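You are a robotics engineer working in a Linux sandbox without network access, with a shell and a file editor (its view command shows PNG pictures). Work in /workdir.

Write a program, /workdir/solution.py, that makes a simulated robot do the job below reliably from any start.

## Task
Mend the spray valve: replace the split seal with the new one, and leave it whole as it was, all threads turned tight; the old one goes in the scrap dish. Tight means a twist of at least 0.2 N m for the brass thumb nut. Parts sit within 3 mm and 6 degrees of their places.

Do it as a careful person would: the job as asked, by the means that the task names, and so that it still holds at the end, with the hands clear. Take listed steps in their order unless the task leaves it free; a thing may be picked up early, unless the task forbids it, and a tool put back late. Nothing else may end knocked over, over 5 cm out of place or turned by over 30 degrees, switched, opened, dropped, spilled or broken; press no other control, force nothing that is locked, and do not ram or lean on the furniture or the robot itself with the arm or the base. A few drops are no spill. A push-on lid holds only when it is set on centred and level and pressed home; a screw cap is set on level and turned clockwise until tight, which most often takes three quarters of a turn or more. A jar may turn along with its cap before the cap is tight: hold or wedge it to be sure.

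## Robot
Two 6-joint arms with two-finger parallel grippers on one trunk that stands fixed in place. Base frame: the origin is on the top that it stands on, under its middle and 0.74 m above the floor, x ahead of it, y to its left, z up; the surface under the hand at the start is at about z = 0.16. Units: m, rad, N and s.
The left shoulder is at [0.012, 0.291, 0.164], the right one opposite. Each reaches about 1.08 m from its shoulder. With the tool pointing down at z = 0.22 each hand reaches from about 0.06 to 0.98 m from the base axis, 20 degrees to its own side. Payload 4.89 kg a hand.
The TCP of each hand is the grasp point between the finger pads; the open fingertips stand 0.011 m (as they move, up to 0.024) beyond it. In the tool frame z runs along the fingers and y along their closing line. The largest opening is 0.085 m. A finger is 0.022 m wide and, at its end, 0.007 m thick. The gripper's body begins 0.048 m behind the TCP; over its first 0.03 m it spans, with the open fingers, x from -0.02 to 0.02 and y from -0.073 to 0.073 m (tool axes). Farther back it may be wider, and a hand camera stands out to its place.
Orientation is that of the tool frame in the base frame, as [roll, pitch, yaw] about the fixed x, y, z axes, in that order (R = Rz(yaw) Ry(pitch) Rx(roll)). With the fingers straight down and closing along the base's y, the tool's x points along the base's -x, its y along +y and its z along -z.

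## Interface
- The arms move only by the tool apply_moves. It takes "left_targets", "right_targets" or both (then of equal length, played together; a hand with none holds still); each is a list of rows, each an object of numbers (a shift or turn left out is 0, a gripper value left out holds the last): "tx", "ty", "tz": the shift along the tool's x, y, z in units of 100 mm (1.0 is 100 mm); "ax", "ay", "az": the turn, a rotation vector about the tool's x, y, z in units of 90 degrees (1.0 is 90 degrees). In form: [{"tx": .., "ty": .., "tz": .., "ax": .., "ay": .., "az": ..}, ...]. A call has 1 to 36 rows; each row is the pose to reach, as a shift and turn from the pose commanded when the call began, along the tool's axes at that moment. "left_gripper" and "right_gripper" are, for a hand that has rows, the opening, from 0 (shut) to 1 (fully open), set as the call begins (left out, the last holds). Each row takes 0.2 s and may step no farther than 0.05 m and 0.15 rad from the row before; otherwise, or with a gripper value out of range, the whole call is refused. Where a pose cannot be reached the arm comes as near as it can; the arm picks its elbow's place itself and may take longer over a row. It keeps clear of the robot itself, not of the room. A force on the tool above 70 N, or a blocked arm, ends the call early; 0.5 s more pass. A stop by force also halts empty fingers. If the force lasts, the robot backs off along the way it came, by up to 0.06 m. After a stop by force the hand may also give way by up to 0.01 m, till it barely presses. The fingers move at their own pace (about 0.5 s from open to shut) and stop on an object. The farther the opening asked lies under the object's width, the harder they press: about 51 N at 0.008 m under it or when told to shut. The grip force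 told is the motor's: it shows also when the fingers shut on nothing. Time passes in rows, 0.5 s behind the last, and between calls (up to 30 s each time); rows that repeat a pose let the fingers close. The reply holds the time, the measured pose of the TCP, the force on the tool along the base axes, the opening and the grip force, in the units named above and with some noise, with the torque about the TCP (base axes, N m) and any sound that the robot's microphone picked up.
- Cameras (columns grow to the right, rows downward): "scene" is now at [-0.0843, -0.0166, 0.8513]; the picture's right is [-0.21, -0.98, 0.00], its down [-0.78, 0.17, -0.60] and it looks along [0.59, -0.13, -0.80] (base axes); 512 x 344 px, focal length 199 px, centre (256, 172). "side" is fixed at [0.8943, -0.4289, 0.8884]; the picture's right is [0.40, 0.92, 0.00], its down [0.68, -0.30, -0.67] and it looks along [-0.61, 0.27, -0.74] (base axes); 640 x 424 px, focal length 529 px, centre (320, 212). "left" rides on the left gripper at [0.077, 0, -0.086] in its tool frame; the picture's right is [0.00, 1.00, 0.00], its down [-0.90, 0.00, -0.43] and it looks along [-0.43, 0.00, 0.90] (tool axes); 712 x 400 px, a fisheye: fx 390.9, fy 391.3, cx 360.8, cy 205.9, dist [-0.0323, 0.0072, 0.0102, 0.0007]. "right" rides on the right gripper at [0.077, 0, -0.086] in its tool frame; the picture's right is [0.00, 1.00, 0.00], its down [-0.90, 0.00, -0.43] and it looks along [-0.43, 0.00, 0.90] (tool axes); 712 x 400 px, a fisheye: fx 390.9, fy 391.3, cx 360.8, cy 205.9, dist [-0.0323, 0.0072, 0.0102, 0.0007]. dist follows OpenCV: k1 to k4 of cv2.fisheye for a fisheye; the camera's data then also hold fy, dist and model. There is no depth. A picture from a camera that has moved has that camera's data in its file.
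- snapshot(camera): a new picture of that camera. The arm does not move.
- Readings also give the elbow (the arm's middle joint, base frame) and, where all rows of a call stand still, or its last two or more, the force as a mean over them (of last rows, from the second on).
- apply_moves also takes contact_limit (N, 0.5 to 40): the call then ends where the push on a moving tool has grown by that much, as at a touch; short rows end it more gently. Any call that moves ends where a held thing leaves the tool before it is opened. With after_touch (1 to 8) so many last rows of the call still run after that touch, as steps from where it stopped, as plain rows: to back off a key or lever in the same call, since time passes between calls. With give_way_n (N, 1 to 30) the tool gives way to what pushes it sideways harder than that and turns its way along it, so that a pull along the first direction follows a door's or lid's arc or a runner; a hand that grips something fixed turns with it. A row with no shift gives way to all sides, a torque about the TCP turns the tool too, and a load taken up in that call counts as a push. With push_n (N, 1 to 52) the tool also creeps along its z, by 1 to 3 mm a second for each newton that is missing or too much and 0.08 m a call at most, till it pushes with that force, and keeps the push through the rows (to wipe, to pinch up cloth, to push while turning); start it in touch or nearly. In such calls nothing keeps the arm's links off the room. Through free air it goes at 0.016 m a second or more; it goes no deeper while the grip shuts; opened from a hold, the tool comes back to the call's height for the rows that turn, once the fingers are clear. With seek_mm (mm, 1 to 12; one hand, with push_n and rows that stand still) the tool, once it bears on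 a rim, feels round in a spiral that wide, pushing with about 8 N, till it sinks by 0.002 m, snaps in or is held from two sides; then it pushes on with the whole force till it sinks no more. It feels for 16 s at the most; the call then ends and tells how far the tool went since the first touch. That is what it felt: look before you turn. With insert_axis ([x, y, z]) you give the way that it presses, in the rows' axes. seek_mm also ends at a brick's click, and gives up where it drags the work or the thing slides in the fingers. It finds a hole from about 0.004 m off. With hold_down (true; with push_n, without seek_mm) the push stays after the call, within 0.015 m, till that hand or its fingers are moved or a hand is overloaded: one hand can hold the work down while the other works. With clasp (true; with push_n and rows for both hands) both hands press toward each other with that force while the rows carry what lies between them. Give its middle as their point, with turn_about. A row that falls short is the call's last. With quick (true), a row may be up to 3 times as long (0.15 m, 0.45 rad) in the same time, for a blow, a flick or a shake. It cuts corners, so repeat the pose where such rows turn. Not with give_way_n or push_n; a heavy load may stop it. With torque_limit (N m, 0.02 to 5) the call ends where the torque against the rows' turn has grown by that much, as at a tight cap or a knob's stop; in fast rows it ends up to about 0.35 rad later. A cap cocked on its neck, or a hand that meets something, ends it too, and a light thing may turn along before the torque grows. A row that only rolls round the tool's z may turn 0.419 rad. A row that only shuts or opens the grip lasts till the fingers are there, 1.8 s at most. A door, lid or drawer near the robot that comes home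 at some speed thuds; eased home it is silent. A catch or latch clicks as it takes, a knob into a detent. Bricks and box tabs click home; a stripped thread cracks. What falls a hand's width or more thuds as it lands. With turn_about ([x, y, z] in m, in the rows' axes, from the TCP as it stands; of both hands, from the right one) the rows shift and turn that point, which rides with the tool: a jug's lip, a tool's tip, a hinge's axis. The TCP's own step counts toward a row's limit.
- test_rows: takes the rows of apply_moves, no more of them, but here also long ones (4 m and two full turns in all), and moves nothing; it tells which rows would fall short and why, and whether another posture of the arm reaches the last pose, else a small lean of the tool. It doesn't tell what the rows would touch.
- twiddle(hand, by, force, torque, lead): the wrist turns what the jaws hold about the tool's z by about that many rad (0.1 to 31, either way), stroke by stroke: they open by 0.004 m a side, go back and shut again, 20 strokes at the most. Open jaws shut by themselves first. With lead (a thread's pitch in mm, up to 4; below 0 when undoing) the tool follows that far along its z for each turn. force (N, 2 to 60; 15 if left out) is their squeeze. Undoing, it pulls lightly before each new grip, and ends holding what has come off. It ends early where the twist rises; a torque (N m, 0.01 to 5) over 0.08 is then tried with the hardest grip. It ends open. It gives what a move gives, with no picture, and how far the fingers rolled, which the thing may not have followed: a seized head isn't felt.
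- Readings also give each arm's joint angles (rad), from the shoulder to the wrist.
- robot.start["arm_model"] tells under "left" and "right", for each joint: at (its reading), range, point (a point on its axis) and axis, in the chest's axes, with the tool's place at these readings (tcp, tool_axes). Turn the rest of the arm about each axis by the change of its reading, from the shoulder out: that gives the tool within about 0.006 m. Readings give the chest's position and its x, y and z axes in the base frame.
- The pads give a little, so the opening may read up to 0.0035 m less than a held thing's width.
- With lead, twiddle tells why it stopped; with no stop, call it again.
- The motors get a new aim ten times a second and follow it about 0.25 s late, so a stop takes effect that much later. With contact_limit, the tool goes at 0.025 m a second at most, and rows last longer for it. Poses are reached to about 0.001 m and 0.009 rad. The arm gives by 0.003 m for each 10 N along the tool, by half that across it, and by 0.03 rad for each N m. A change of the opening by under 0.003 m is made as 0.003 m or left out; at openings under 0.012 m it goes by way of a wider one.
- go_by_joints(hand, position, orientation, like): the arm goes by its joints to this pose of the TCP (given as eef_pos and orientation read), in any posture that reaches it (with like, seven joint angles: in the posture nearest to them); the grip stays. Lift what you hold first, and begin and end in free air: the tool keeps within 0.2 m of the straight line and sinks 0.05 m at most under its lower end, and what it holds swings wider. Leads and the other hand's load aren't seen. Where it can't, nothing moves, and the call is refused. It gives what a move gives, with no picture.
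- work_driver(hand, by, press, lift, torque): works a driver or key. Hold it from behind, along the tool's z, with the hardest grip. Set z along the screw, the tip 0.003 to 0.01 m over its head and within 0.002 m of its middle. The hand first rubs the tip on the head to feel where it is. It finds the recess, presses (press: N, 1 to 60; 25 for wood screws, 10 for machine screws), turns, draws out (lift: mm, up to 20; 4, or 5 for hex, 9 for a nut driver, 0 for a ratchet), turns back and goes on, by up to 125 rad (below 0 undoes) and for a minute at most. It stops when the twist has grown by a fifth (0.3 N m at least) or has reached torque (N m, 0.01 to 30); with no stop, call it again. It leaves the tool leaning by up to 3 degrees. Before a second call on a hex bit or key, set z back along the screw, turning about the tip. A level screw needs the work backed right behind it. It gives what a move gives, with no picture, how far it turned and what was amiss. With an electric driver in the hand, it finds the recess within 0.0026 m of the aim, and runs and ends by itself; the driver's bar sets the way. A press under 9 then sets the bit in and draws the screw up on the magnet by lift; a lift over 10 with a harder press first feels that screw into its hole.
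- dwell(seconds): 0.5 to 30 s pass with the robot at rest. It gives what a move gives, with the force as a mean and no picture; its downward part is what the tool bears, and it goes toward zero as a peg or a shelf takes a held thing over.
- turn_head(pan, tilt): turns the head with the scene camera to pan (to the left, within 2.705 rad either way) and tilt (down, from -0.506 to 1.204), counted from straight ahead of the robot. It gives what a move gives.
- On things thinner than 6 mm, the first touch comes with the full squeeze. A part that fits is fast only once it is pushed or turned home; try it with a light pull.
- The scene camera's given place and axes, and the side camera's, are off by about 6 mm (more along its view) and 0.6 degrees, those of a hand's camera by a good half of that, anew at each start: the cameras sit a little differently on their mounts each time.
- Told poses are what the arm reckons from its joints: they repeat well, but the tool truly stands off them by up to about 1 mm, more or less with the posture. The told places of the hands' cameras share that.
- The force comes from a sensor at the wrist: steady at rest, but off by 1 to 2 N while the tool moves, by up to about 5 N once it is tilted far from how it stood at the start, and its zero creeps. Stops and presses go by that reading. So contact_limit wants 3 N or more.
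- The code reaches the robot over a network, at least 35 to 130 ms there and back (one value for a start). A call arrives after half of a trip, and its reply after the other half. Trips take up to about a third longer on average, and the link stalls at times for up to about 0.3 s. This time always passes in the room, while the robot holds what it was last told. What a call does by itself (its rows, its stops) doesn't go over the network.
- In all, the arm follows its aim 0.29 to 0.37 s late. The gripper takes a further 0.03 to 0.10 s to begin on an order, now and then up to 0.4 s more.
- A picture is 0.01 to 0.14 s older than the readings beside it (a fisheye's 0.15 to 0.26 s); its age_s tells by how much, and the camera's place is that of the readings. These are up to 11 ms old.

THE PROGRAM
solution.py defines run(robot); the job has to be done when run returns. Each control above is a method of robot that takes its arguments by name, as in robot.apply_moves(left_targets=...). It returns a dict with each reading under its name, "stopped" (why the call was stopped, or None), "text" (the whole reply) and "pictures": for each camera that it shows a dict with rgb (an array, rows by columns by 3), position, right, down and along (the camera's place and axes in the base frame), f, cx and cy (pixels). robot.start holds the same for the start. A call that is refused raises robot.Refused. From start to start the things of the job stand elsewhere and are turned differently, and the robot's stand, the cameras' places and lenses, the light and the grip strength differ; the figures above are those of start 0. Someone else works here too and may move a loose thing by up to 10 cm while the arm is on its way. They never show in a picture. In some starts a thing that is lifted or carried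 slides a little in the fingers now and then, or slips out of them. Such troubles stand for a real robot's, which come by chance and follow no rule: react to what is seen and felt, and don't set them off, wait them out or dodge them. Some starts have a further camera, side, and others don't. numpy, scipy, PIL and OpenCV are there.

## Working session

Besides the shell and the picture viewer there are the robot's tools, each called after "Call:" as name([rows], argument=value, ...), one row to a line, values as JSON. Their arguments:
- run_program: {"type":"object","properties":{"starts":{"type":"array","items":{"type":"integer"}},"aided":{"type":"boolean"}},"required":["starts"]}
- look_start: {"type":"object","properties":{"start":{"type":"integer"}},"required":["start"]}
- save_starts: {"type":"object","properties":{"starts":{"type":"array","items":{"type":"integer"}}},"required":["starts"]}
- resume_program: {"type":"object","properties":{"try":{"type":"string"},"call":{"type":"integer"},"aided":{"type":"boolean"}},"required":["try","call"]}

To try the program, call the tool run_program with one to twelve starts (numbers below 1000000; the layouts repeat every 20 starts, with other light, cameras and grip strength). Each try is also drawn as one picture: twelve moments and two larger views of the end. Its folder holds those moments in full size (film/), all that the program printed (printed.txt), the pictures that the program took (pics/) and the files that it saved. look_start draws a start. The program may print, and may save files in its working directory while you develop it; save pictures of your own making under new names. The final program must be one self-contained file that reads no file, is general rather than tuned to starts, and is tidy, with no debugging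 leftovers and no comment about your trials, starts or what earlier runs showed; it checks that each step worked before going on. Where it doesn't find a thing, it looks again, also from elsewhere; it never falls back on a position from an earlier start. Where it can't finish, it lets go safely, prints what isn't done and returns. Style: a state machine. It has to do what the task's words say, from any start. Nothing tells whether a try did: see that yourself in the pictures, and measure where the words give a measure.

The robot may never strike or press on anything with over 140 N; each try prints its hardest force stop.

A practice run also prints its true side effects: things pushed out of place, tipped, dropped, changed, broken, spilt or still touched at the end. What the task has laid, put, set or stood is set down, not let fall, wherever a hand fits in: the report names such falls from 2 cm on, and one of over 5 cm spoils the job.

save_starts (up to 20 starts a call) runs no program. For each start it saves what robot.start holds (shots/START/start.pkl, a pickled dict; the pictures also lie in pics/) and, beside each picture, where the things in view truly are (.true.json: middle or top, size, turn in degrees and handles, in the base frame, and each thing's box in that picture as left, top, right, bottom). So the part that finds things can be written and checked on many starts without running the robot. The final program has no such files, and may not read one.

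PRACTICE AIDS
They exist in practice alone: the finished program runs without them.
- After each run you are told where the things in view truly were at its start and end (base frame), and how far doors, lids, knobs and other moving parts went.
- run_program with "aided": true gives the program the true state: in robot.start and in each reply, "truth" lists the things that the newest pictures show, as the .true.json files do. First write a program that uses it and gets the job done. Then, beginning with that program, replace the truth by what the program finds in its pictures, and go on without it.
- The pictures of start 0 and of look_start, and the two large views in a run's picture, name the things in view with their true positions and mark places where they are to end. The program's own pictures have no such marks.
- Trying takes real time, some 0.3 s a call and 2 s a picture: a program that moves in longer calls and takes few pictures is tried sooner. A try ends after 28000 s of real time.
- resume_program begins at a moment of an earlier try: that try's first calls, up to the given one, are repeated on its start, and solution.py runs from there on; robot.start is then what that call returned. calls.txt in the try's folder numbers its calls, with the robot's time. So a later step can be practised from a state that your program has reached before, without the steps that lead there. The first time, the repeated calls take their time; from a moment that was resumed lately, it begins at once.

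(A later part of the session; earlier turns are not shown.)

```bash
cd /workdir; cat head.py arm.py
```

```text
"""Mends the spray valve: takes it apart, scraps the split seal, fits the new one and screws it shut."""

from contextlib import suppress
from dataclasses import dataclass
from enum import Enum, auto
from functools import cached_property
from itertools import cycle, product

import cv2
import numpy as np
from scipy.ndimage import map_coordinates
from scipy.optimize import least_squares
from scipy.spatial.transform import Rotation



DOWN = Rotation.from_euler("xyz", [np.pi, 0.0, np.pi])
FULL_OPENING, HALF_FINGER = 0.085, 0.011
TOUCH = 4.0


class Setback(Exception):
    """A step did not work out; the job goes on by looking again."""


def attitude(yaw, lean=0.0):
    """The tool pointing down, turned by yaw and leaning about its closing line, away from its camera."""
    return Rotation.from_euler("ZY", [yaw, lean]) * DOWN


def heading(angle):
    return np.array([np.cos(angle), np.sin(angle), 0.0])


def finger_reach(opening):
    """How far the fingertips stand beyond the TCP; they swing forward as they close."""
    return np.sqrt(0.0571**2 - (0.03706 - (FULL_OPENING - opening) / 2) ** 2) - 0.03246


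class Arm:
    """Moves one arm to poses in the base frame, and keeps track of what it was last told."""

    def __init__(self, robot, side):
        self.robot, self.side, self.reply = robot, side, robot.start
        self.base = np.array(robot.start["arm_model"][side]["point"][0][:2])
        self.adopt()

    def read(self, name):
        return np.array(self.reply[f"{self.side}_{name}"])

    @property
    def measured(self):
        return self.read("eef_pos"), Rotation.from_euler("xyz", self.read("orientation"))

    @property
    def wrist(self):
        return self.read("joint angles")[-1] * (1 if self.side == "left" else -1)

    def adopt(self):
        """Takes the measured pose as the commanded one, so that small errors don't add up."""
        self.pos, self.frame = self.measured
        yaw, self.lean, _ = (self.frame * DOWN.inv()).as_euler("ZYX")
        about = self.wrist - self.read("joint angles")[0] * (1 if self.side == "left" else -1)
        self.yaw = about + (yaw - about + np.pi) % (2 * np.pi) - np.pi
        if abs(self.lean) < 0.02:
            self.lean = 0.0
        self.astray = True

    def send(self, poses, opening=None, roll=False, **limits):
        """One call through the poses (place, yaw, lean). Tells whether the last one was reached."""
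        back, rows = self.frame.inv(), []
        for pos, yaw, lean in poses:
            turn = [0, 0, self.yaw - yaw] if roll else (back * attitude(yaw, lean)).as_rotvec()
            values = [*back.apply(pos - self.pos) * 10, *np.array(turn) / (np.pi / 2)]
            rows.append(dict(zip(("tx", "ty", "tz", "ax", "ay", "az"), map(float, values))))
        order = {f"{self.side}_targets": rows}
        if opening is not None:
            order[f"{self.side}_gripper"] = float(np.clip(opening / FULL_OPENING, 0, 1))
        self.reply = self.robot.apply_moves(**order, **limits)
        if self.reply["stopped"] or self.fell_short or "push_n" in limits:
            self.adopt()
            return False
        self.pos, self.yaw, self.lean = poses[-1]
        self.frame, self.astray = attitude(self.yaw, self.lean), False
        return True

    @property
    def fell_short(self):
        return any("out of reach" in name for name in self.reply)

    @property
    def touched(self):
        return "force on the tool changed" in (self.reply["stopped"] or "")

    def move(self, pos=None, yaw=None, lean=None, step=0.04, turn=0.41, rest=0, **options):
        """Goes straight to a pose in rows of at most step and turn. Tells whether it got there."""
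        start = np.array([*self.pos, self.yaw, self.lean])
        end = np.array([*(self.pos if pos is None else pos), self.yaw if yaw is None else yaw,
                        self.lean if lean is None else lean])
        way = end - start
        roll = bool(np.hypot(*way[:2]) < 1e-6 and abs(way[2]) < 0.002 and abs(way[3]) > 0.15
                    and end[4] == start[4] == 0)
        if roll and self.astray and not self.send([(self.pos, self.yaw, self.lean)]):
            return False
        count = max(np.linalg.norm(way[:3]) / step, np.sum(abs(way[3:])) / (turn if roll else min(turn, 0.13)), 1)
        shares = np.linspace(0, 1, int(np.ceil(count)) + 1)[1:]
        poses = [(p[:3], p[3], p[4]) for p in start + way * shares[:, None]]
        poses += poses[-1:] * rest
        size = 36 if roll or not way[3] else 22
        return all(self.send(poses[k: k + size], roll=roll, **options) for k in range(0, len(poses), size))

    def go(self, *args, **options):
        if not self.move(*args, **options):
            raise Setback(self.reply["stopped"] or "the pose is out of reach")

    def grip(self, opening):
        self.move(opening=opening)

    def rise(self, z, **options):
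        self.go([*self.pos[:2], max(z, self.pos[2])], **options)

    def lower(self, z):
        """Goes straight down to z or to a touch, and tells whether it was a touch."""
        if self.move([*self.pos[:2], z], step=0.005, contact_limit=TOUCH):
            return False
        if not self.touched:
            raise Setback(self.reply["stopped"] or "the pose is out of reach")
        return True

    def swing(self, angle, radius, z):
        """Swings the hand round the arm's own base, as by its first joint alone."""
        out = self.pos[:2] - self.base
        now, size, yaw = np.arctan2(out[1], out[0]), np.linalg.norm(out), self.yaw
        shares = np.linspace(0, 1, int(abs(angle - now) * max(size, radius) / 0.04) + 3)[1:]
        poses = [([*self.base, z] + (size + (radius - size) * s) * heading(now + (angle - now) * s),
                  yaw + (angle - now) * s, 0.0) for s in shares]
        return all(self.send(poses[k: k + 20]) for k in range(0, len(poses), 20))
```

```bash
cd /workdir; sed -n 1,330p job.py
```

```text
class Goal(Enum):
    ASIDE = "lay aside"
    DISH = "scrap"
    VALVE = "fit"


class State(Enum):
    STOW = auto()
    SURVEY = auto()
    FIND = auto()
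    GRASP = auto()
    UNSCREW = auto()
    LAY = auto()
    FIT = auto()
    ENGAGE = auto()
    SCREW = auto()
    RECOVER = auto()
    FINISH = auto()


@dataclass(frozen=True)
class Handling:
    seat: float  # height of the part's middle on the valve
    width: float  # opening of the fingers when they hold it
    squeeze: float  # opening to ask for
    past: float  # how far the fingertips go past its middle


HANDLING = {
    NUT: Handling(0.117, 0.025, 0.012, 0.004),
    FACE: Handling(0.1005, 0.051, 0.047, 0.005),
    DIFFUSER: Handling(0.1035, 0.038, 0.034, 0.0028),
    OLD_SEAL: Handling(0.0945, 0.025, 0.025, 0.003),
    NEW_SEAL: Handling(0.0945, 0.029, 0.029, 0.003),
}
STEPS = (
    (NUT, Goal.ASIDE), (FACE, Goal.ASIDE), (DIFFUSER, Goal.ASIDE), (OLD_SEAL, Goal.DISH),
    (NEW_SEAL, Goal.VALVE), (DIFFUSER, Goal.VALVE), (FACE, Goal.VALVE), (NUT, Goal.VALVE), (OLD_SEAL, Goal.DISH),
)
SOFT = (OLD_SEAL, NEW_SEAL)

BOSS_Z, STUD_Z, STUD_TOP, LOOSE_NUT_Z = 0.0968, 0.1142, 0.119, 0.123
PITCH, STROKE = 0.001, 5.4
STROKE_RISE = PITCH * STROKE / (2 * np.pi)
TIGHT, FIRM = 0.2, 0.34
OVER_RIM_Z, SAFE_Z, CLEAR_Z = 0.034, 0.165, 0.40
LEAN_RANGE = (-0.78, 1.05)
BENCH = (np.array([0.03, -0.55]), np.array([0.52, 0.45]))
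LEAFLET_X = 0.37
PARKING = (np.array([0.12, -0.36]), np.array([0.37, 0.28]))
SURE, LIKELY = 0.6, 0.35
TRIES = 20


def level_distance(a, b):
    return float(np.linalg.norm(a[:2] - b[:2]))


def open_for(shape):
    return 2 * shape.radius + 0.017


def corner_grip(part, tilt, lean):
    """For fingers that lean against the part's axis, how far aside of its middle and how far past it
    their tips can go so that their lower corner stays off the bench."""
    room, sine, cosine = half_depth(part, tilt) - 0.0012, max(abs(np.sin(lean)), 1e-6), np.cos(lean)
    past = min(HANDLING[part].past + 0.002, room / (sine + cosine))
    return np.sign(lean) * max(HALF_FINGER - (room - past * cosine) / sine, 0), past


def hand_balls(opening):
    """The open hand as balls (x, y, z, radius) in the tool's axes."""
    side, tip = opening / 2, finger_reach(opening)
    finger = [(x, side + 0.004, tip - 0.004, 0.004) for x in (-0.007, 0.007)]
    finger += [(0, side + 0.012, -0.015, 0.012), (0, 0.053, -0.055, 0.02)]
    body = [(0, 0, -0.11, 0.045), (0, 0, -0.2, 0.05), (0, 0, -0.28, 0.07), (0.077, 0, -0.1, 0.035)]
    return np.array(finger + [(x, -y, z, r) for x, y, z, r in finger] + body)


class Mender:
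    """The job as a state machine. Each step is find, grasp, lay or fit, and find again to check it."""

    def __init__(self, robot):
        self.robot = robot
        self.arm, self.idle_arm = Arm(robot, "left"), Arm(robot, "right")
        self.mount, self.vantages = np.zeros(8), cycle(((0.0, 0.25), (0.07, 0.22), (0.035, 0.19)))
        self.valve = self.handle = self.dish = self.bench_clutter = None
        self.where = {}
        self.stack = {OLD_SEAL, DIFFUSER, FACE, NUT}
        self.threaded, self.tight, self.false_starts = True, False, 0
        self.held = self.landmark = None
        self.step, self.tries, self.tried = 0, 0, []

    @property
    def part(self):
        return STEPS[self.step][0]

    @property
    def goal(self):
        return STEPS[self.step][1]

    def run(self):
        state = State.STOW
        while state is not State.FINISH and self.tries < TRIES:
            try:
                state = getattr(self, state.name.lower())()
            except (Setback, self.robot.Refused) as trouble:
                print(f"{state.name.lower()} ({self.part.name}): {trouble}")
                self.tries += 1
                state = State.RECOVER
        self.finish()

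    # ---- states

    def stow(self):
        """Swings the right arm out of the way; the left one does the whole job."""
        for arm in (self.idle_arm, self.arm):
            arm.go([*arm.pos[:2], CLEAR_Z], lean=0.0, opening=FULL_OPENING)
        self.idle_arm.swing(-2.25, 0.53, CLEAR_Z)
        return State.SURVEY

    def survey(self):
        """Finds the valve, the dish and the new seal, and calibrates the hand camera on the valve."""
        views = self.overview()
        for near, _ in sweep(views, FACE, *BENCH, [HANDLING[FACE].seat], 0.004, count=3):
            close = self.calibrate_at(near)
            if close:
                break
        else:
            raise Setback("the valve is not seen")
        for view in views:
            view.remount(self.mount)
        self.bench_clutter = clutter(views + close, *PARKING, 0.002)
        self.find_handle(views + close)
        self.dish = sweep(views, DISH, *BENCH, [0.015], 0.004)[0][0]
        self.where[NEW_SEAL] = Pose(sweep(views, NEW_SEAL, *BENCH, [0.005, 0.0125], 0.002)[0][0], UP)
        return State.FIND

    def find(self):
        """Looks where the part of this step is, and decides what it needs."""
        if self.goal is Goal.DISH:
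            self.sight_dish()
        pose = self.where[self.part] = self.sight(self.part)
        if self.fulfilled(pose):
            if self.goal is Goal.VALVE:
                self.stack.add(self.part)
            self.step, self.tries, self.tried = self.step + 1, 0, []
            return State.FIND if self.step < len(STEPS) else State.FINISH
        self.tries += 1
        if self.part is NUT and self.threaded:
            return State.SCREW if self.goal is Goal.VALVE else State.UNSCREW
        return State.GRASP

    def grasp(self):
        """Takes the part across its diameter, as it lies, and lifts it."""
        part, pose, arm = self.part, self.where[self.part], self.arm
        pos, yaw, lean, then_lean = self.plan_grasp(part, pose)
        self.tried.append((pose.centre, yaw))
        self.descend_around(pos, yaw, lean, open_for(part))
        self.stack.discard(part)
        arm.grip(HANDLING[part].squeeze)
        if not self.holds():
            self.landmark = None
            raise Setback("the fingers closed on nothing")
        self.tried.pop()
        self.take(pose)
        if not arm.move(arm.pos + 0.035 * UP, step=0.005, contact_limit=2 * TOUCH):
            if arm.touched:
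                self.threaded = part is NUT
                self.let_go()
            raise Setback("it did not come up")
        arm.rise(SAFE_Z + 0.025 * abs(then_lean))
        if abs(then_lean - lean) > 0.01:
            arm.go(lean=then_lean)
        return self.carry_state()

    def unscrew(self):
        """Undoes the nut stroke by stroke until a light pull lifts it."""
        arm = self.arm
        first, last = self.at_nut()
        needed = np.ceil((LOOSE_NUT_Z - self.where[NUT].centre[2]) / STROKE_RISE)
        pos = arm.pos
        for stroke in range(1, int(needed) + 7):
            arm.go(pos, arm.yaw, opening=0.034)
            arm.go(yaw=first)
            self.grip_nut()
            arm.go(pos + STROKE_RISE * UP, last)
            if stroke > needed and not self.thread_holds():
                self.threaded = False
                self.stack.discard(NUT)
                self.where[NUT] = Pose(np.array([*self.valve[:2], LOOSE_NUT_Z]), UP)
                self.take(Pose(self.where[NUT].centre + (0.006 + STROKE_RISE) * UP, UP))
                arm.rise(SAFE_Z, step=0.02)
                return self.carry_state()
        raise Setback("the nut does not come off")

    def lay(self):
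        """Sets the held part down: on a free spot of the bench, or, coming in low over its rim, in the dish."""
        part, arm = self.part, self.arm
        spot, yaw = self.plan_way_into_dish() if self.goal is Goal.DISH else self.plan_parking(part)
        turn = attitude(yaw, arm.lean)
        offset, axis = turn.apply(self.held.centre), turn.apply(self.held.axis)
        bottom = offset[2] - half_depth(part, np.arccos(np.clip(axis[2], -1, 1)))
        arm.go([*(spot[:2] - offset[:2]), arm.pos[2]], yaw)
        self.tried.append((spot, None))
        if self.goal is Goal.DISH:
            if arm.lower(OVER_RIM_Z - bottom):
                raise Setback("something is in the way beside the dish")
            arm.go([*(self.dish[:2] - offset[:2]), arm.pos[2]], step=0.02)
        self.check_hold()
        if not arm.lower(-bottom - 0.006) or arm.pos[2] + bottom > 0.022:
            raise Setback("it did not come to rest")
        self.where[part] = Pose(arm.pos + offset, axis)
        self.let_go()
        return State.FIND

    def fit(self):
        """Measures the held part and the stud in one picture, and lowers the one over the other."""
        part, arm = self.part, self.arm
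        view = self.sight_stud()
        self.check_hold()
        if not self.measure_held(view):
            return State.LAY
        offset = arm.frame.apply(self.held.centre)
        arm.go([*self.valve[:2], STUD_TOP + part.height / 2 + 0.007] - offset, step=0.015, rest=1)
        if part is NUT:
            return State.ENGAGE
        seat = HANDLING[part].seat - offset[2]
        if not arm.lower(seat - 0.005):
            raise Setback("the valve is not under it")
        if arm.pos[2] > seat + 0.004 and part not in SOFT:
            arm.move(rest=2, push_n=8, seek_mm=3)
        self.check_hold()
        if arm.pos[2] > seat + (0.012 if part in SOFT else 0.005):
            raise Setback("it does not go over the stud")
        self.where[part] = Pose(arm.pos + offset, UP)
        self.let_go()
        return State.FIND

    def engage(self):
        """Starts the held nut on the stud with half a turn. If it won't take twice running, it is turned over."""
        arm = self.arm
        if arm.lower(LOOSE_NUT_Z - 0.0035 - arm.frame.apply(self.held.centre)[2]):
            middle, turn = arm.pos + arm.frame.apply(self.held.centre), min(3.4, arm.wrist + STROKE / 2)
            angles = np.linspace(0, turn, 29)[1:]
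            arm.send([(middle - 0.0003 * angle * UP - attitude(arm.yaw - angle).apply(self.held.centre), arm.yaw - angle, 0.0)
                      for angle in angles])
            self.threaded = self.thread_holds()
        if self.threaded:
            self.false_starts = 0
            self.let_go()
            return State.SCREW
        self.check_hold()
        self.false_starts += 1
        if self.false_starts % 2 == 0:
            self.held = Pose(self.held.centre, -self.held.axis)
        raise Setback("the thread does not take")

    def screw(self):
        """Runs the nut down the stud and turns it tight."""
        arm = self.arm
        last, first = self.at_nut()
        pos, self.where[NUT] = arm.pos, self.seated(NUT)
        for _ in range(11):
            arm.go(pos + STROKE_RISE * UP, arm.yaw, opening=0.034)
            arm.go(yaw=first)
            self.grip_nut()
            if not arm.move(pos, last, torque_limit=0.15):
                break
        else:
            self.threaded = False
            raise Setback("the nut turns on and on")
        arm.go(pos, arm.yaw, opening=0.034)
        arm.go(yaw=first, rest=2)
        zero, twists = arm.read("wrist_torque")[2], []
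        self.grip_nut()
        while max(twists, default=0) < FIRM and sum(twist > TIGHT for twist in twists) < 20 and arm.yaw > last:
            arm.go(yaw=arm.yaw - 0.04, rest=1)
            twists.append(arm.read("wrist_torque")[2] - zero)
        print(f"twists {np.round(twists, 2)}")
        self.tight = max(twists) > 1.25 * TIGHT
        if not self.tight:
            raise Setback("the nut does not get tight")
        self.let_go()
        return State.FIND

    def recover(self):
        """Gets the hand back up after a setback, with the part if it still has it."""
        if self.held is not None and self.holds():
            self.arm.rise(SAFE_Z + 0.025 * abs(self.arm.lean), step=0.01)
            return self.carry_state()
        lost = self.held is not None
        if lost:
            z = HANDLING[self.part].seat if self.on_valve(self.arm.pos) else self.part.height / 2
            self.where[self.part] = Pose(np.array([*self.arm.pos[:2], z]), UP)
        self.let_go(open_fingers=not lost)
        return State.FIND if self.dish is not None else State.STOW

    def finish(self):
        """Sets down whatever is still held, takes the hand away and tells what is left undone."""
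        for action in (self.lay, self.let_go) if self.held is not None and self.holds() else (self.let_go,):
            try:
                action()
            except (Setback, self.robot.Refused) as trouble:
                print(f"finish: {trouble}")
        self.arm.move([*self.arm.pos[:2], 0.3], lean=0.0)
        left = [f"{goal.value} the {part.name}" for part, goal in STEPS[self.step: -1] or STEPS[self.step:]]
        print("Not done: " + ", ".join(left) if left else "The valve is mended and the split seal is in the dish.")

    # ---- looking

    def look(self, pos=None, yaw=None, lean=0.0):
        """A picture from this pose, or from as near to it as the arm reaches."""
        if not self.arm.move(pos, yaw, lean, rest=2) and not self.arm.fell_short:
            raise Setback(self.arm.reply["stopped"])
        self.arm.adopt()
        return View(self.robot.snapshot(camera="left")["pictures"]["left"], self.mount)

    def overview(self):
        """Pictures of the whole bench, each part of it from several sides, and each time from other places."""
        shift, z = next(self.vantages)
        row = [[0.33, y + shift, z] for y in (0.27, 0.07, -0.13, -0.33)]
        self.arm.rise(z)
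        return [self.look(pos, 0.0, 0.6) for pos in row] + [self.look(pos, 0.0, 0.1) for pos in row[::-1]]

    def calibrate_at(self, near):
        """Calibrates the camera on the spray face, if that is near; gives the pictures taken."""
        self.mount = np.zeros(8)
```

```bash
cd /workdir; sed -n 330,640p job.py; cat dev.py
```

```text
        self.mount = np.zeros(8)
        pose, share = face_by_dots(self.look([*near[:2], 0.21], 0.0), near)
        if share < 0.4:
            return None
        near, views, tools = np.array([*pose.centre[:2], near[2]]), [], []
        for z, yaw in zip((0.25, 0.25, 0.25, 0.15, 0.15, 0.15), (1.4, -0.7, -2.8, -2.8, -0.7, 1.4)):
            views.append(self.look([*near[:2], z], yaw))
            tools.append(self.arm.measured)
        found = calibrate(views, tools, near)
        if found is None:
            return None
        self.mount, self.valve = found[0], found[1].centre
        self.where[NUT] = self.seated(NUT)
        return views

    def find_handle(self, views):
        """The way that the valve's blue handle points from its head."""
        angles = np.linspace(-np.pi, np.pi, 72, endpoint=False)
        points = np.array([[[*self.valve[:2], 0.02] + r * heading(a) for r in np.arange(0.05, 0.12, 0.01)] for a in angles])
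        blue = [sample(v.likeness("blue"), v.project(points)) * v.shows(v.project(points)) for v in views]
        self.handle = heading(angles[np.mean(blue, axis=(0, 2)).argmax()])

    def seated(self, part):
        return Pose(np.array([*self.valve[:2], HANDLING[part].seat]), UP)

    def view_pairs(self, shape, near):
        """Looks down on a place from one side after another, since glare may hide a part from any of
        them. After each look it gives the two pictures that show the most of the part."""
        pos, views = np.array([min(near[0], LEAFLET_X + 0.04), near[1], max(SAFE_Z, near[2] + 0.05)]), {}
        self.arm.rise(pos[2])
        for yaw in sorted((-0.65, 0.65, 1.6, -1.95), key=lambda y: abs(y) + 0.1 * abs(y - self.arm.yaw)):
            if abs(yaw) < 1 or self.crowding(pos, yaw, 0.0, FULL_OPENING) == 0:
                view = self.look(pos, yaw)
                views[view] = sweep([view], shape, near[:2] - 0.02, near[:2] + 0.02, [near[2]], 0.001)[0][1]
                if len(views) > 1:
                    yield sorted(views, key=views.get)[-2:]

    def examine(self, shape, near):
        """The pose of a part that should be near a place, and how well the pictures bear it out."""
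        pose, mark = Pose(near, UP), 0.0
        with suppress(Setback):
            for views in self.view_pairs(shape, near):
                pose, mark = max((pose, mark), locate(views, shape, near, 0.02), key=lambda found: found[1])
                if min(agreement([view], shape, pose) for view in views) > 0.4:
                    break
        if shape is not FACE or abs(pose.axis[2]) < 0.4:
            pose = pose.facing(self.where[shape].axis if shape in (NUT, FACE) else UP)
        return pose, mark

    def sight(self, part):
        """Finds a part: first where it was last, then all over the bench."""
        self.arm.grip(open_for(part))
        if part in self.stack:
            self.sight_valve()
            return self.seated(part)
        last = self.where[part].centre
        best = self.examine(part, last)
        sure = best[1] >= SURE or best[1] >= LIKELY and level_distance(best[0].centre, last) < 0.005
        if not sure and part is OLD_SEAL and self.on_valve(last) and self.landmark:
            self.sight_valve()
            return self.seated(part)
        if not sure:
            views = self.overview()
            places = sweep(views, part, *BENCH, part.height / 2 + np.array([0, 0.004, 0.008]), 0.002, count=3)
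            for place, _ in places + sweep(views, part, *BENCH, [HANDLING[part].seat], 0.002):
                best = max(best, self.examine(part, place), key=lambda found: found[1])
                if best[1] >= SURE:
                    break
        if best[1] < LIKELY:
            raise Setback("it is not seen")
        self.landmark = (part, best[0])
        return best[0]

    def top_of_valve(self):
        """What shows best on the valve as it is now, and its height."""
        for part in (FACE, DIFFUSER):
            if part in self.stack:
                return part, HANDLING[part].seat
        return BOSS, BOSS_Z

    def track_valve(self, views, near, within):
        """Measures the valve's axis in the pictures. Tells whether it showed."""
        shape, z = self.top_of_valve()
        (centre, _), = sweep(views, shape, near[:2] - within, near[:2] + within, [z], 0.0005, by_dots=True)
        pose = refine(views, shape, Pose(centre, UP), FINE, 2)
        if np.mean([dots_found(view, shape, pose) for view in views]) < 0.45:
            return False
        if level_distance(pose.centre, self.valve) > 0.01:
            self.valve = pose.centre
            self.find_handle(views)
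        self.valve, self.landmark = pose.centre, (shape, pose)
        return True

    def sight_valve(self):
        """Finds the valve again: first where it was, then all over the bench."""
        shape, z = self.top_of_valve()

        def shows_at(near):
            return any(self.track_valve(views, near, 0.03) for views in self.view_pairs(shape, near))

        if not shows_at(np.array([*self.valve[:2], z])):
            if not any(shows_at(near) for near, _ in sweep(self.overview(), shape, *BENCH, [z], 0.002, count=3)):
                raise Setback("the valve is not seen")

    def sight_stud(self):
        """Measures where the stud is, from beside the valve so that the held part doesn't hide it."""
        for _ in range(2):
            yaw = min(np.arange(-1.2, 1.3, 0.3), key=lambda y: 0.1 * abs(y) + self.crowding(
                np.array([*self.valve[:2], 0.12]), y, 0.0, FULL_OPENING, beside_valve=False))
            view = self.look([*self.valve[:2], SAFE_Z] + 0.035 * heading(yaw), yaw)
            if self.track_valve([view], self.valve, 0.012):
                if self.landmark[0] is not BOSS:
                    guess = Pose(np.array([*self.valve[:2], STUD_Z]), UP)
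                    stud = refine([view], STUD, guess, ((4, True),) + FINE, 2)
                    if level_distance(stud.centre, self.valve) < 0.0012:
                        self.valve = stud.centre
                return view
            self.check_hold()
            self.sight_valve()
        raise Setback("the stud is not seen")

    def sight_dish(self):
        """Finds the dish again: first where it was, then all over the bench."""
        for _ in range(3):
            middle = dish_middle(self.look([min(self.dish[0], LEAFLET_X + 0.04), self.dish[1], 0.23], 0.0), self.dish)
            if middle is not None:
                self.dish = middle
                return
            self.dish = sweep(self.overview(), DISH, *BENCH, [0.015], 0.004)[0][0]
        raise Setback("the dish is not seen")

    def measure_held(self, view):
        """Measures how the part sits in the fingers, and tells whether it can be fitted like that."""
        at, turn = self.arm.measured
        guess = Pose(at + turn.apply(self.held.centre), UP)
        if self.part in SOFT:
            pose = refine([view], self.part, guess, COARSE, 2)
        else:
            pose, mark = locate([view], self.part, guess.centre, 0.006)
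            if mark < 0.3:
                return False
        self.held = Pose(turn.inv().apply(pose.centre - at), turn.inv().apply(pose.facing(UP).axis))
        return pose.facing(UP).tilt < 0.1 and level_distance(pose.centre, guess.centre) < 0.008

    # ---- judging and planning

    def on_valve(self, point):
        return level_distance(point, self.valve) < 0.035 and point[2] > 0.08

    def fulfilled(self, pose):
        """Whether the part of this step is where the step wants it."""
        part, centre = self.part, pose.centre
        if self.goal is Goal.ASIDE:
            others = [(s, p) for s, p in self.where.items() if s is not part and s not in self.stack]
            apart = all(level_distance(centre, p.centre) > part.radius + s.radius for s, p in others)
            return apart and centre[2] < 0.04 and level_distance(centre, self.valve) > 0.06
        if self.goal is Goal.DISH:
            return centre[2] < 0.025 and level_distance(centre, self.dish) < 0.048
        off = centre - self.seated(part).centre
        return np.hypot(*off[:2]) < 0.003 and abs(off[2]) < 0.0022 and pose.tilt < 0.1 and (part is not NUT or self.tight)

    def obstacles(self, beside_valve):
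        """What the hand has to keep clear of, as upright cylinders (x, y, radius, top)."""
        things = [(*self.arm.base, 0.12, 1.0), (*self.idle_arm.base, 0.12, 1.0), (0.0, 0.0, 0.07, 1.0), (0.0, 0.0, 9.0, -0.01)]
        things += [(*(self.dish + DISH.radius * way)[:2], 0.012, DISH.height) for way in circle(16)]
        if beside_valve:
            things += [(*self.valve[:2], 0.028, 0.125), (*self.valve[:2], 0.042, 0.055)]
            things += [(*(self.valve + r * self.handle)[:2], 0.018, 0.05) for r in (0.06, 0.09, 0.12, 0.15)]
        things += [(*pose.centre[:2], shape.radius, pose.centre[2] + half_depth(shape, pose.tilt))
                   for shape, pose in self.where.items() if shape is not self.part and shape not in self.stack]
        return np.array(things)

    def crowding(self, pos, yaw, lean, opening, beside_valve=True):
        """How much the hand, coming straight down to this pose, would crowd other things; 0 if not."""
        balls, things = hand_balls(opening), self.obstacles(beside_valve)
        points = pos + attitude(yaw, lean).apply(balls[:, :3])
        aside = np.linalg.norm(points[:, None, :2] - things[:, :2], axis=-1) - things[:, 2]
        above = points[:, 2:] - things[:, 3]
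        gaps = np.where((aside > 0) & (above > 0), np.hypot(aside, above), np.maximum(aside, above)) - balls[:, 3:]
        leaflet = max(LEAFLET_X, pos[0] + 0.03) + 0.7 * points[:, 2] - points[:, 0] - balls[:, 3]
        return float(np.sum(np.maximum(1 - np.append(gaps, leaflet) / 0.008, 0)))

    def plan_grasp(self, part, pose):
        """The tool's place, yaw and lean for taking the part, and the lean that then rights it."""
        handling, options = HANDLING[part], []
        upside_down = pose.tilt > np.pi / 2
        if min(pose.tilt, np.pi - pose.tilt) < 0.12:
            yaws, pose = np.arange(-2.88, 1.6, 0.24), Pose(pose.centre, -UP if upside_down else UP)
        else:
            yaws = np.arctan2(pose.axis[1], pose.axis[0]) + np.pi * np.arange(-2, 2)
            if abs(pose.axis[2]) < 0.4:
                pose = Pose(pose.centre, heading(yaws[0]))
        for yaw in (y for y in yaws if -3.0 < y < 1.7):
            slant = np.arctan2(pose.axis @ heading(yaw) + 1e-9, pose.axis[2])
            left = 0.0 if abs(slant) < 0.8 else 0.35 if abs(slant) < 1.95 else 1.55
            righting = slant - np.sign(slant) * left
            for lean in [0.0] if pose.tilt == 0 else [righting, *np.linspace(*LEAN_RANGE, 21)]:
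                if not all(LEAN_RANGE[0] <= angle <= LEAN_RANGE[1] for angle in (lean, lean - righting)):
                    continue
                aside, past = (0.0, handling.past) if abs(lean - slant) < 0.1 else corner_grip(part, pose.tilt, lean)
                pos = pose.centre + attitude(yaw, lean).apply([aside, 0, past - finger_reach(handling.width)])
                again = sum(np.cos(yaw - y) ** 4 for place, y in self.tried
                            if y is not None and level_distance(place, pose.centre) < 0.01)
                cost = self.crowding(pos, yaw, lean, open_for(part), not self.on_valve(pose.centre))
                cost += 3 * again + 0.1 * abs(yaw) + 0.2 * abs(lean) + 0.5 * abs(lean - righting) + 200 * max(0.002 - past, 0)
                options.append((cost, pos, yaw, lean, lean - righting))
        if not options:
            raise Setback("there is no way to take it")
        return min(options, key=lambda option: option[0])[1:]

    def plan_parking(self, part):
        """A flat, free spot of the bench near the valve, and the yaw for setting the part down there."""
        rough = cv2.filter2D(self.bench_clutter, -1, ring_kernel(0.002, -0.002, part.radius + 0.012, 0.04)[0])[::5, ::5]
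        spots = np.stack(np.meshgrid(*(np.arange(n) * 0.01 for n in rough.shape), indexing="ij"), -1) + PARKING[0]
        taken = [(self.valve, 0.11), (self.dish, 0.12), (self.idle_arm.base, 0.22), (np.zeros(2), 0.17)]
        taken += [(self.valve + r * self.handle, 0.085) for r in (0.06, 0.12)]
        taken += [(pose.centre, 0.075) for shape, pose in self.where.items() if shape is not part]
        taken += [(place, 0.05) for place, yaw in self.tried if yaw is None]
        cost = 5 * rough + np.linalg.norm(spots - self.valve[:2], axis=-1)
        for place, room in taken:
            cost += 30 * np.maximum(room - np.linalg.norm(spots - place[:2], axis=-1), 0)
        options = []
        for index in np.argsort(cost, axis=None)[:60:3]:
            spot = np.array([*spots.reshape(-1, 2)[index], part.height / 2])
            for yaw in np.arange(-2.8, 1.7, 0.4):
                pos = spot - attitude(yaw, self.arm.lean).apply(self.held.centre)
                options.append((cost.flat[index] + 0.1 * abs(yaw) + self.crowding(pos, yaw, self.arm.lean, open_for(part)), spot, yaw))
        return min(options, key=lambda option: option[0])[1:]

    def plan_way_into_dish(self):
        """A free spot beside the dish from which to carry the held part in, and the yaw for it."""
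        options = []
        for way, yaw in product(circle(24), (-0.8, 0.0, 0.8)):
            spot, offset = self.dish + 0.115 * way, attitude(yaw, self.arm.lean).apply(self.held.centre)
            path = np.linspace(spot, self.dish, 4) + (OVER_RIM_Z + self.part.height / 2) * UP - offset
            cost = sum(self.crowding(pos, yaw, self.arm.lean, open_for(self.part)) for pos in path)
            cost += sum(level_distance(place, spot) < 0.05 for place, _ in self.tried)
            options.append((cost + 10 * level_distance(spot, self.arm.pos) + 0.1 * abs(yaw), spot, yaw))
        return min(options, key=lambda option: option[0])[1:]

    # ---- handling

    def carry_state(self):
        return State.FIT if self.goal is Goal.VALVE and self.held.axis[2] < -0.99 else State.LAY

    def holds(self):
        return self.arm.read("grip_force") > (0.7 if self.part in SOFT else 6) and self.arm.read("grip_width") > 0.018

    def check_hold(self):
        if not self.holds():
            raise Setback("it is no longer in the fingers")

    def take(self, pose):
        at, turn = self.arm.measured
        self.held = Pose(turn.inv().apply(pose.centre - at), turn.inv().apply(pose.axis))

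    def let_go(self, open_fingers=True):
        self.held = None
        if open_fingers:
            self.arm.grip(max(open_for(self.part), self.arm.read("grip_width")) if self.step < len(STEPS) else FULL_OPENING)
        self.arm.rise(SAFE_Z, step=0.025)

    def descend_around(self, pos, yaw, lean, opening):
        """Brings the open fingers down round a part, and makes sure that it is still there."""
        arm = self.arm
        above = max(SAFE_Z + 0.025 * abs(lean), pos[2] + 0.02)
        arm.rise(above, opening=opening)
        arm.go([*pos[:2], above], yaw, lean)
        if arm.lower(pos[2]):
            if arm.pos[2] > pos[2] + 0.0025:
                raise Setback("something is in the way of the fingers")
            arm.go(arm.pos + 0.002 * UP)
        shape, pose = self.landmark
        view = self.look(lean=arm.lean)
        now, mark = max((fit([view], shape, pose, 3, first) for first in (NEARBY, COARSE)), key=lambda found: found[1])
        if mark < 0.15 or level_distance(now.centre, pose.centre) > 0.004:
            self.tried = self.tried[:-1]
            raise Setback("it has been moved")

    def at_nut(self):
        """Brings the open fingers round the nut on the stud; gives the yaws between which the wrist rolls."""
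        if NUT not in self.stack:
            self.sight_valve()
        handling = HANDLING[NUT]
        z = handling.seat - handling.past + finger_reach(handling.width)
        self.descend_around(np.array([*self.valve[:2], z]), float(np.clip(self.arm.yaw, -1.3, 1.3)), 0.0, open_for(NUT))
        middle = self.arm.yaw - self.arm.wrist
        return middle - STROKE / 2, middle + STROKE / 2

    def grip_nut(self):
        self.arm.grip(0.0)
        if not self.holds():
            self.threaded = False
            self.stack.discard(NUT)
            raise Setback("the nut is not between the fingers")

    def thread_holds(self):
        """Pulls lightly at the held nut, and tells whether it stays on the stud."""
        return not self.arm.move(self.arm.pos + 0.006 * UP, step=0.0005, contact_limit=TOUCH) and self.arm.touched


def run(robot):
    Mender(robot).run()


# ---------------- development only
import builtins, pickle, time, traceback
_LOG = open("log.txt", "w"); _PICS = []; _TRUTH = {}; _real_print = builtins.print; _SETBACKS = []
_N = {'thumb nut': 'brass thumb nut', 'spray face': 'spray face', 'diffuser': 'diffuser', 'new seal': 'new seal', 'split seal': 'split seal'}
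_M = []
def print(*a):
    t = _M[0].arm.reply.get('t') if _M else 0
    _LOG.write(f"{t} " + " ".join(map(str, a)) + "\n"); _LOG.flush()
    if not str(a[0]).startswith(' '): _SETBACKS.append(" ".join(map(str, a))[:75])
def _mm(v): return "[" + " ".join(f"{x*1000:.1f}" for x in v) + "]"
def _truth(shape):
    t = _TRUTH.get(_N.get(shape.name)); return f"true {_mm(t['centre'])} t{t.get('tilt')}" if t else ""
_STATES = {}; _LIMIT = 1300; _RESUME = None; _HOOK = None
_SH = {s.name: s for s in (NUT, FACE, DIFFUSER, OLD_SEAL, NEW_SEAL, BOSS, STUD, DISH)}
def _enc(x):
    if isinstance(x, Shape): return 'shape:' + x.name
    if isinstance(x, Pose): return ('pose', x.centre.copy(), x.axis.copy())
    if isinstance(x, dict): return {_enc(k): _enc(v) for k, v in x.items()}
    if isinstance(x, (list, tuple, set)): return type(x)(map(_enc, x))
    return x.astype(np.float16) if isinstance(x, np.ndarray) and x.size > 1000 else x
def _dec(x):
    if isinstance(x, str) and x.startswith('shape:'): return _SH[x[6:]]
    if isinstance(x, tuple) and len(x) == 3 and isinstance(x[0], str) and x[0] == 'pose': return Pose(x[1], x[2])
    if isinstance(x, dict): return {_dec(k): _dec(v) for k, v in x.items()}
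    if isinstance(x, (list, tuple, set)): return type(x)(map(_dec, x))
    return x.astype(float) if isinstance(x, np.ndarray) else x
def _wrap(name, after):
    f = getattr(Mender, name)
    def g(self, *a, **k):
        r = f(self, *a, **k); after(self, r, *a, **k); return r
    setattr(Mender, name, g)
def _state(name):
    f = getattr(Mender, name)
    def g(self):
        print(f" == {name} {STEPS[min(self.step, len(STEPS)-1)][0].name} call {_CALLS[0]}")
        _STATES[_CALLS[0]] = (name, _enc({k: v for k, v in vars(self).items() if k not in ('robot', 'arm', 'idle_arm', 'vantages')}), (self.arm.pos, self.arm.yaw, self.arm.lean))
        pickle.dump(_STATES, open('states.pkl', 'wb'))
        if self.arm.reply['t'] > _LIMIT: raise RuntimeError('too long')
        return f(self)
    setattr(Mender, name, g)
for _s in State: _state(_s.name.lower())
_CALLS = [0]
class _Robot:
    def __init__(s, r): s.r = r; s.start = {'arm_model': {'left': {'point': [[.06, .42, 0]]}, 'right': {'point': [[.06, -.42, 0]]}}, **r.start}; s.Refused = r.Refused
    def snapshot(s, **k):
        r = s.r.snapshot(**k); _CALLS[0] += 1; T = {t['name']: t for t in r.get('truth', [])}; _TRUTH.update(T); m = _M[0]
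        import inspect
        _PICS.append(dict(call=_CALLS[0], tag=[f.function for f in inspect.stack(0)[2:6]], part=STEPS[min(m.step, len(STEPS)-1)][0].name, truth=T, mount=m.mount.copy(), at=m.arm.measured[0], ori=m.arm.read('orientation')))
        pickle.dump(_PICS, open('log.pkl', 'wb')); return r
    def apply_moves(s, **k):
        r = s.r.apply_moves(**k); _CALLS[0] += 1
        extra = {a: b for a, b in r.items() if not a.startswith(('left', 'right', 'chest', 'head', 'truth', 'pictures', 'text', 'stopped', 'stops so')) and a != 't'}
        if r['stopped'] or extra or 'contact_limit' in k or 'torque_limit' in k:
            print(f"      {_CALLS[0]} {_mm(r['left_eef_pos'])} F{r['left_contact_force']} T{r['left_wrist_torque'][2]} w{r['left_grip_width']} g{r['left_grip_force']} q{r['left_joint angles'][6]} {(r['stopped'] or '')[15:50]} {str(extra)[:150] if extra else ''}")
        return r
_wrap('examine', lambda s, r, shape, near, *a: print(f"   examine {_mm(near)} -> " + (f"{_mm(r[0].centre)} t{np.degrees(r[0].tilt):.0f} mark {r[1]:.2f} " if r[0] else "none ") + _truth(shape) + f" pic {_CALLS[0]}"))
_fit = fit
def fit(views, shape, *a):
    r = _fit(views, shape, *a)
    import sys
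    if sys._getframe(2).f_code.co_name == 'max' or sys._getframe(2).f_code.co_name == 'descend_around': print(f"   close {shape.name} {_mm(r[0].centre - a[0].centre)} mark {r[1]:.2f}")
    return r
_wrap('track_valve', lambda s, r, *a: print(f"   track {r} {_mm(s.valve)}"))
_wrap('sight_stud', lambda s, r: print(f"   stud {_mm(s.valve)} pic {_CALLS[0]}"))
_wrap('sight_dish', lambda s, r: print(f"   dish {_mm(s.dish)} true {_TRUTH.get('scrap dish', {}).get('centre')}"))
_wrap('measure_held', lambda s, r, v: print(f"   held {_mm(s.held.centre)} ok {r} {_truth(s.part)} w{s.arm.read('grip_width')} g{s.arm.read('grip_force')}"))
_wrap('plan_grasp', lambda s, r, *a: print(f"   plan {_mm(r[0])} {np.round(r[1:], 2)}"))
_wrap('plan_way_into_dish', lambda s, r, *a: print(f"   way {_mm(r[0])} {r[1]:.2f}"))
_wrap('plan_parking', lambda s, r, *a: print(f"   park {_mm(r[0])} {r[1]:.2f}"))
_wrap('calibrate_at', lambda s, r, n: print(f"   calib {_mm(n)} {bool(r)} {_mm(s.mount)}"))
_wrap('find_handle', lambda s, r, n: print(f"   handle {np.degrees(np.arctan2(-s.handle[1], -s.handle[0])):.0f} true {_TRUTH.get('clamped spray valve', {}).get('yaw')}"))
def run(robot):
    try:
        m = Mender(_Robot(robot)); _M.append(m)
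        if _RESUME:
            import base64, zlib
            _CALLS[0], (name, state, at) = pickle.loads(zlib.decompress(base64.b64decode(_RESUME)))
            vars(m).update(_dec(state))
            if at: m.arm.pos, m.arm.yaw, m.arm.lean = at; m.arm.frame = attitude(*at[1:])
            m.stow = lambda: (vars(m).pop('stow'), State[name.upper()])[1]
        (_HOOK or Mender.run)(m)
    except Exception:
        print(traceback.format_exc()); _real_print(traceback.format_exc()[-600:])
    _real_print(" | ".join(_SETBACKS)[-900:])
```

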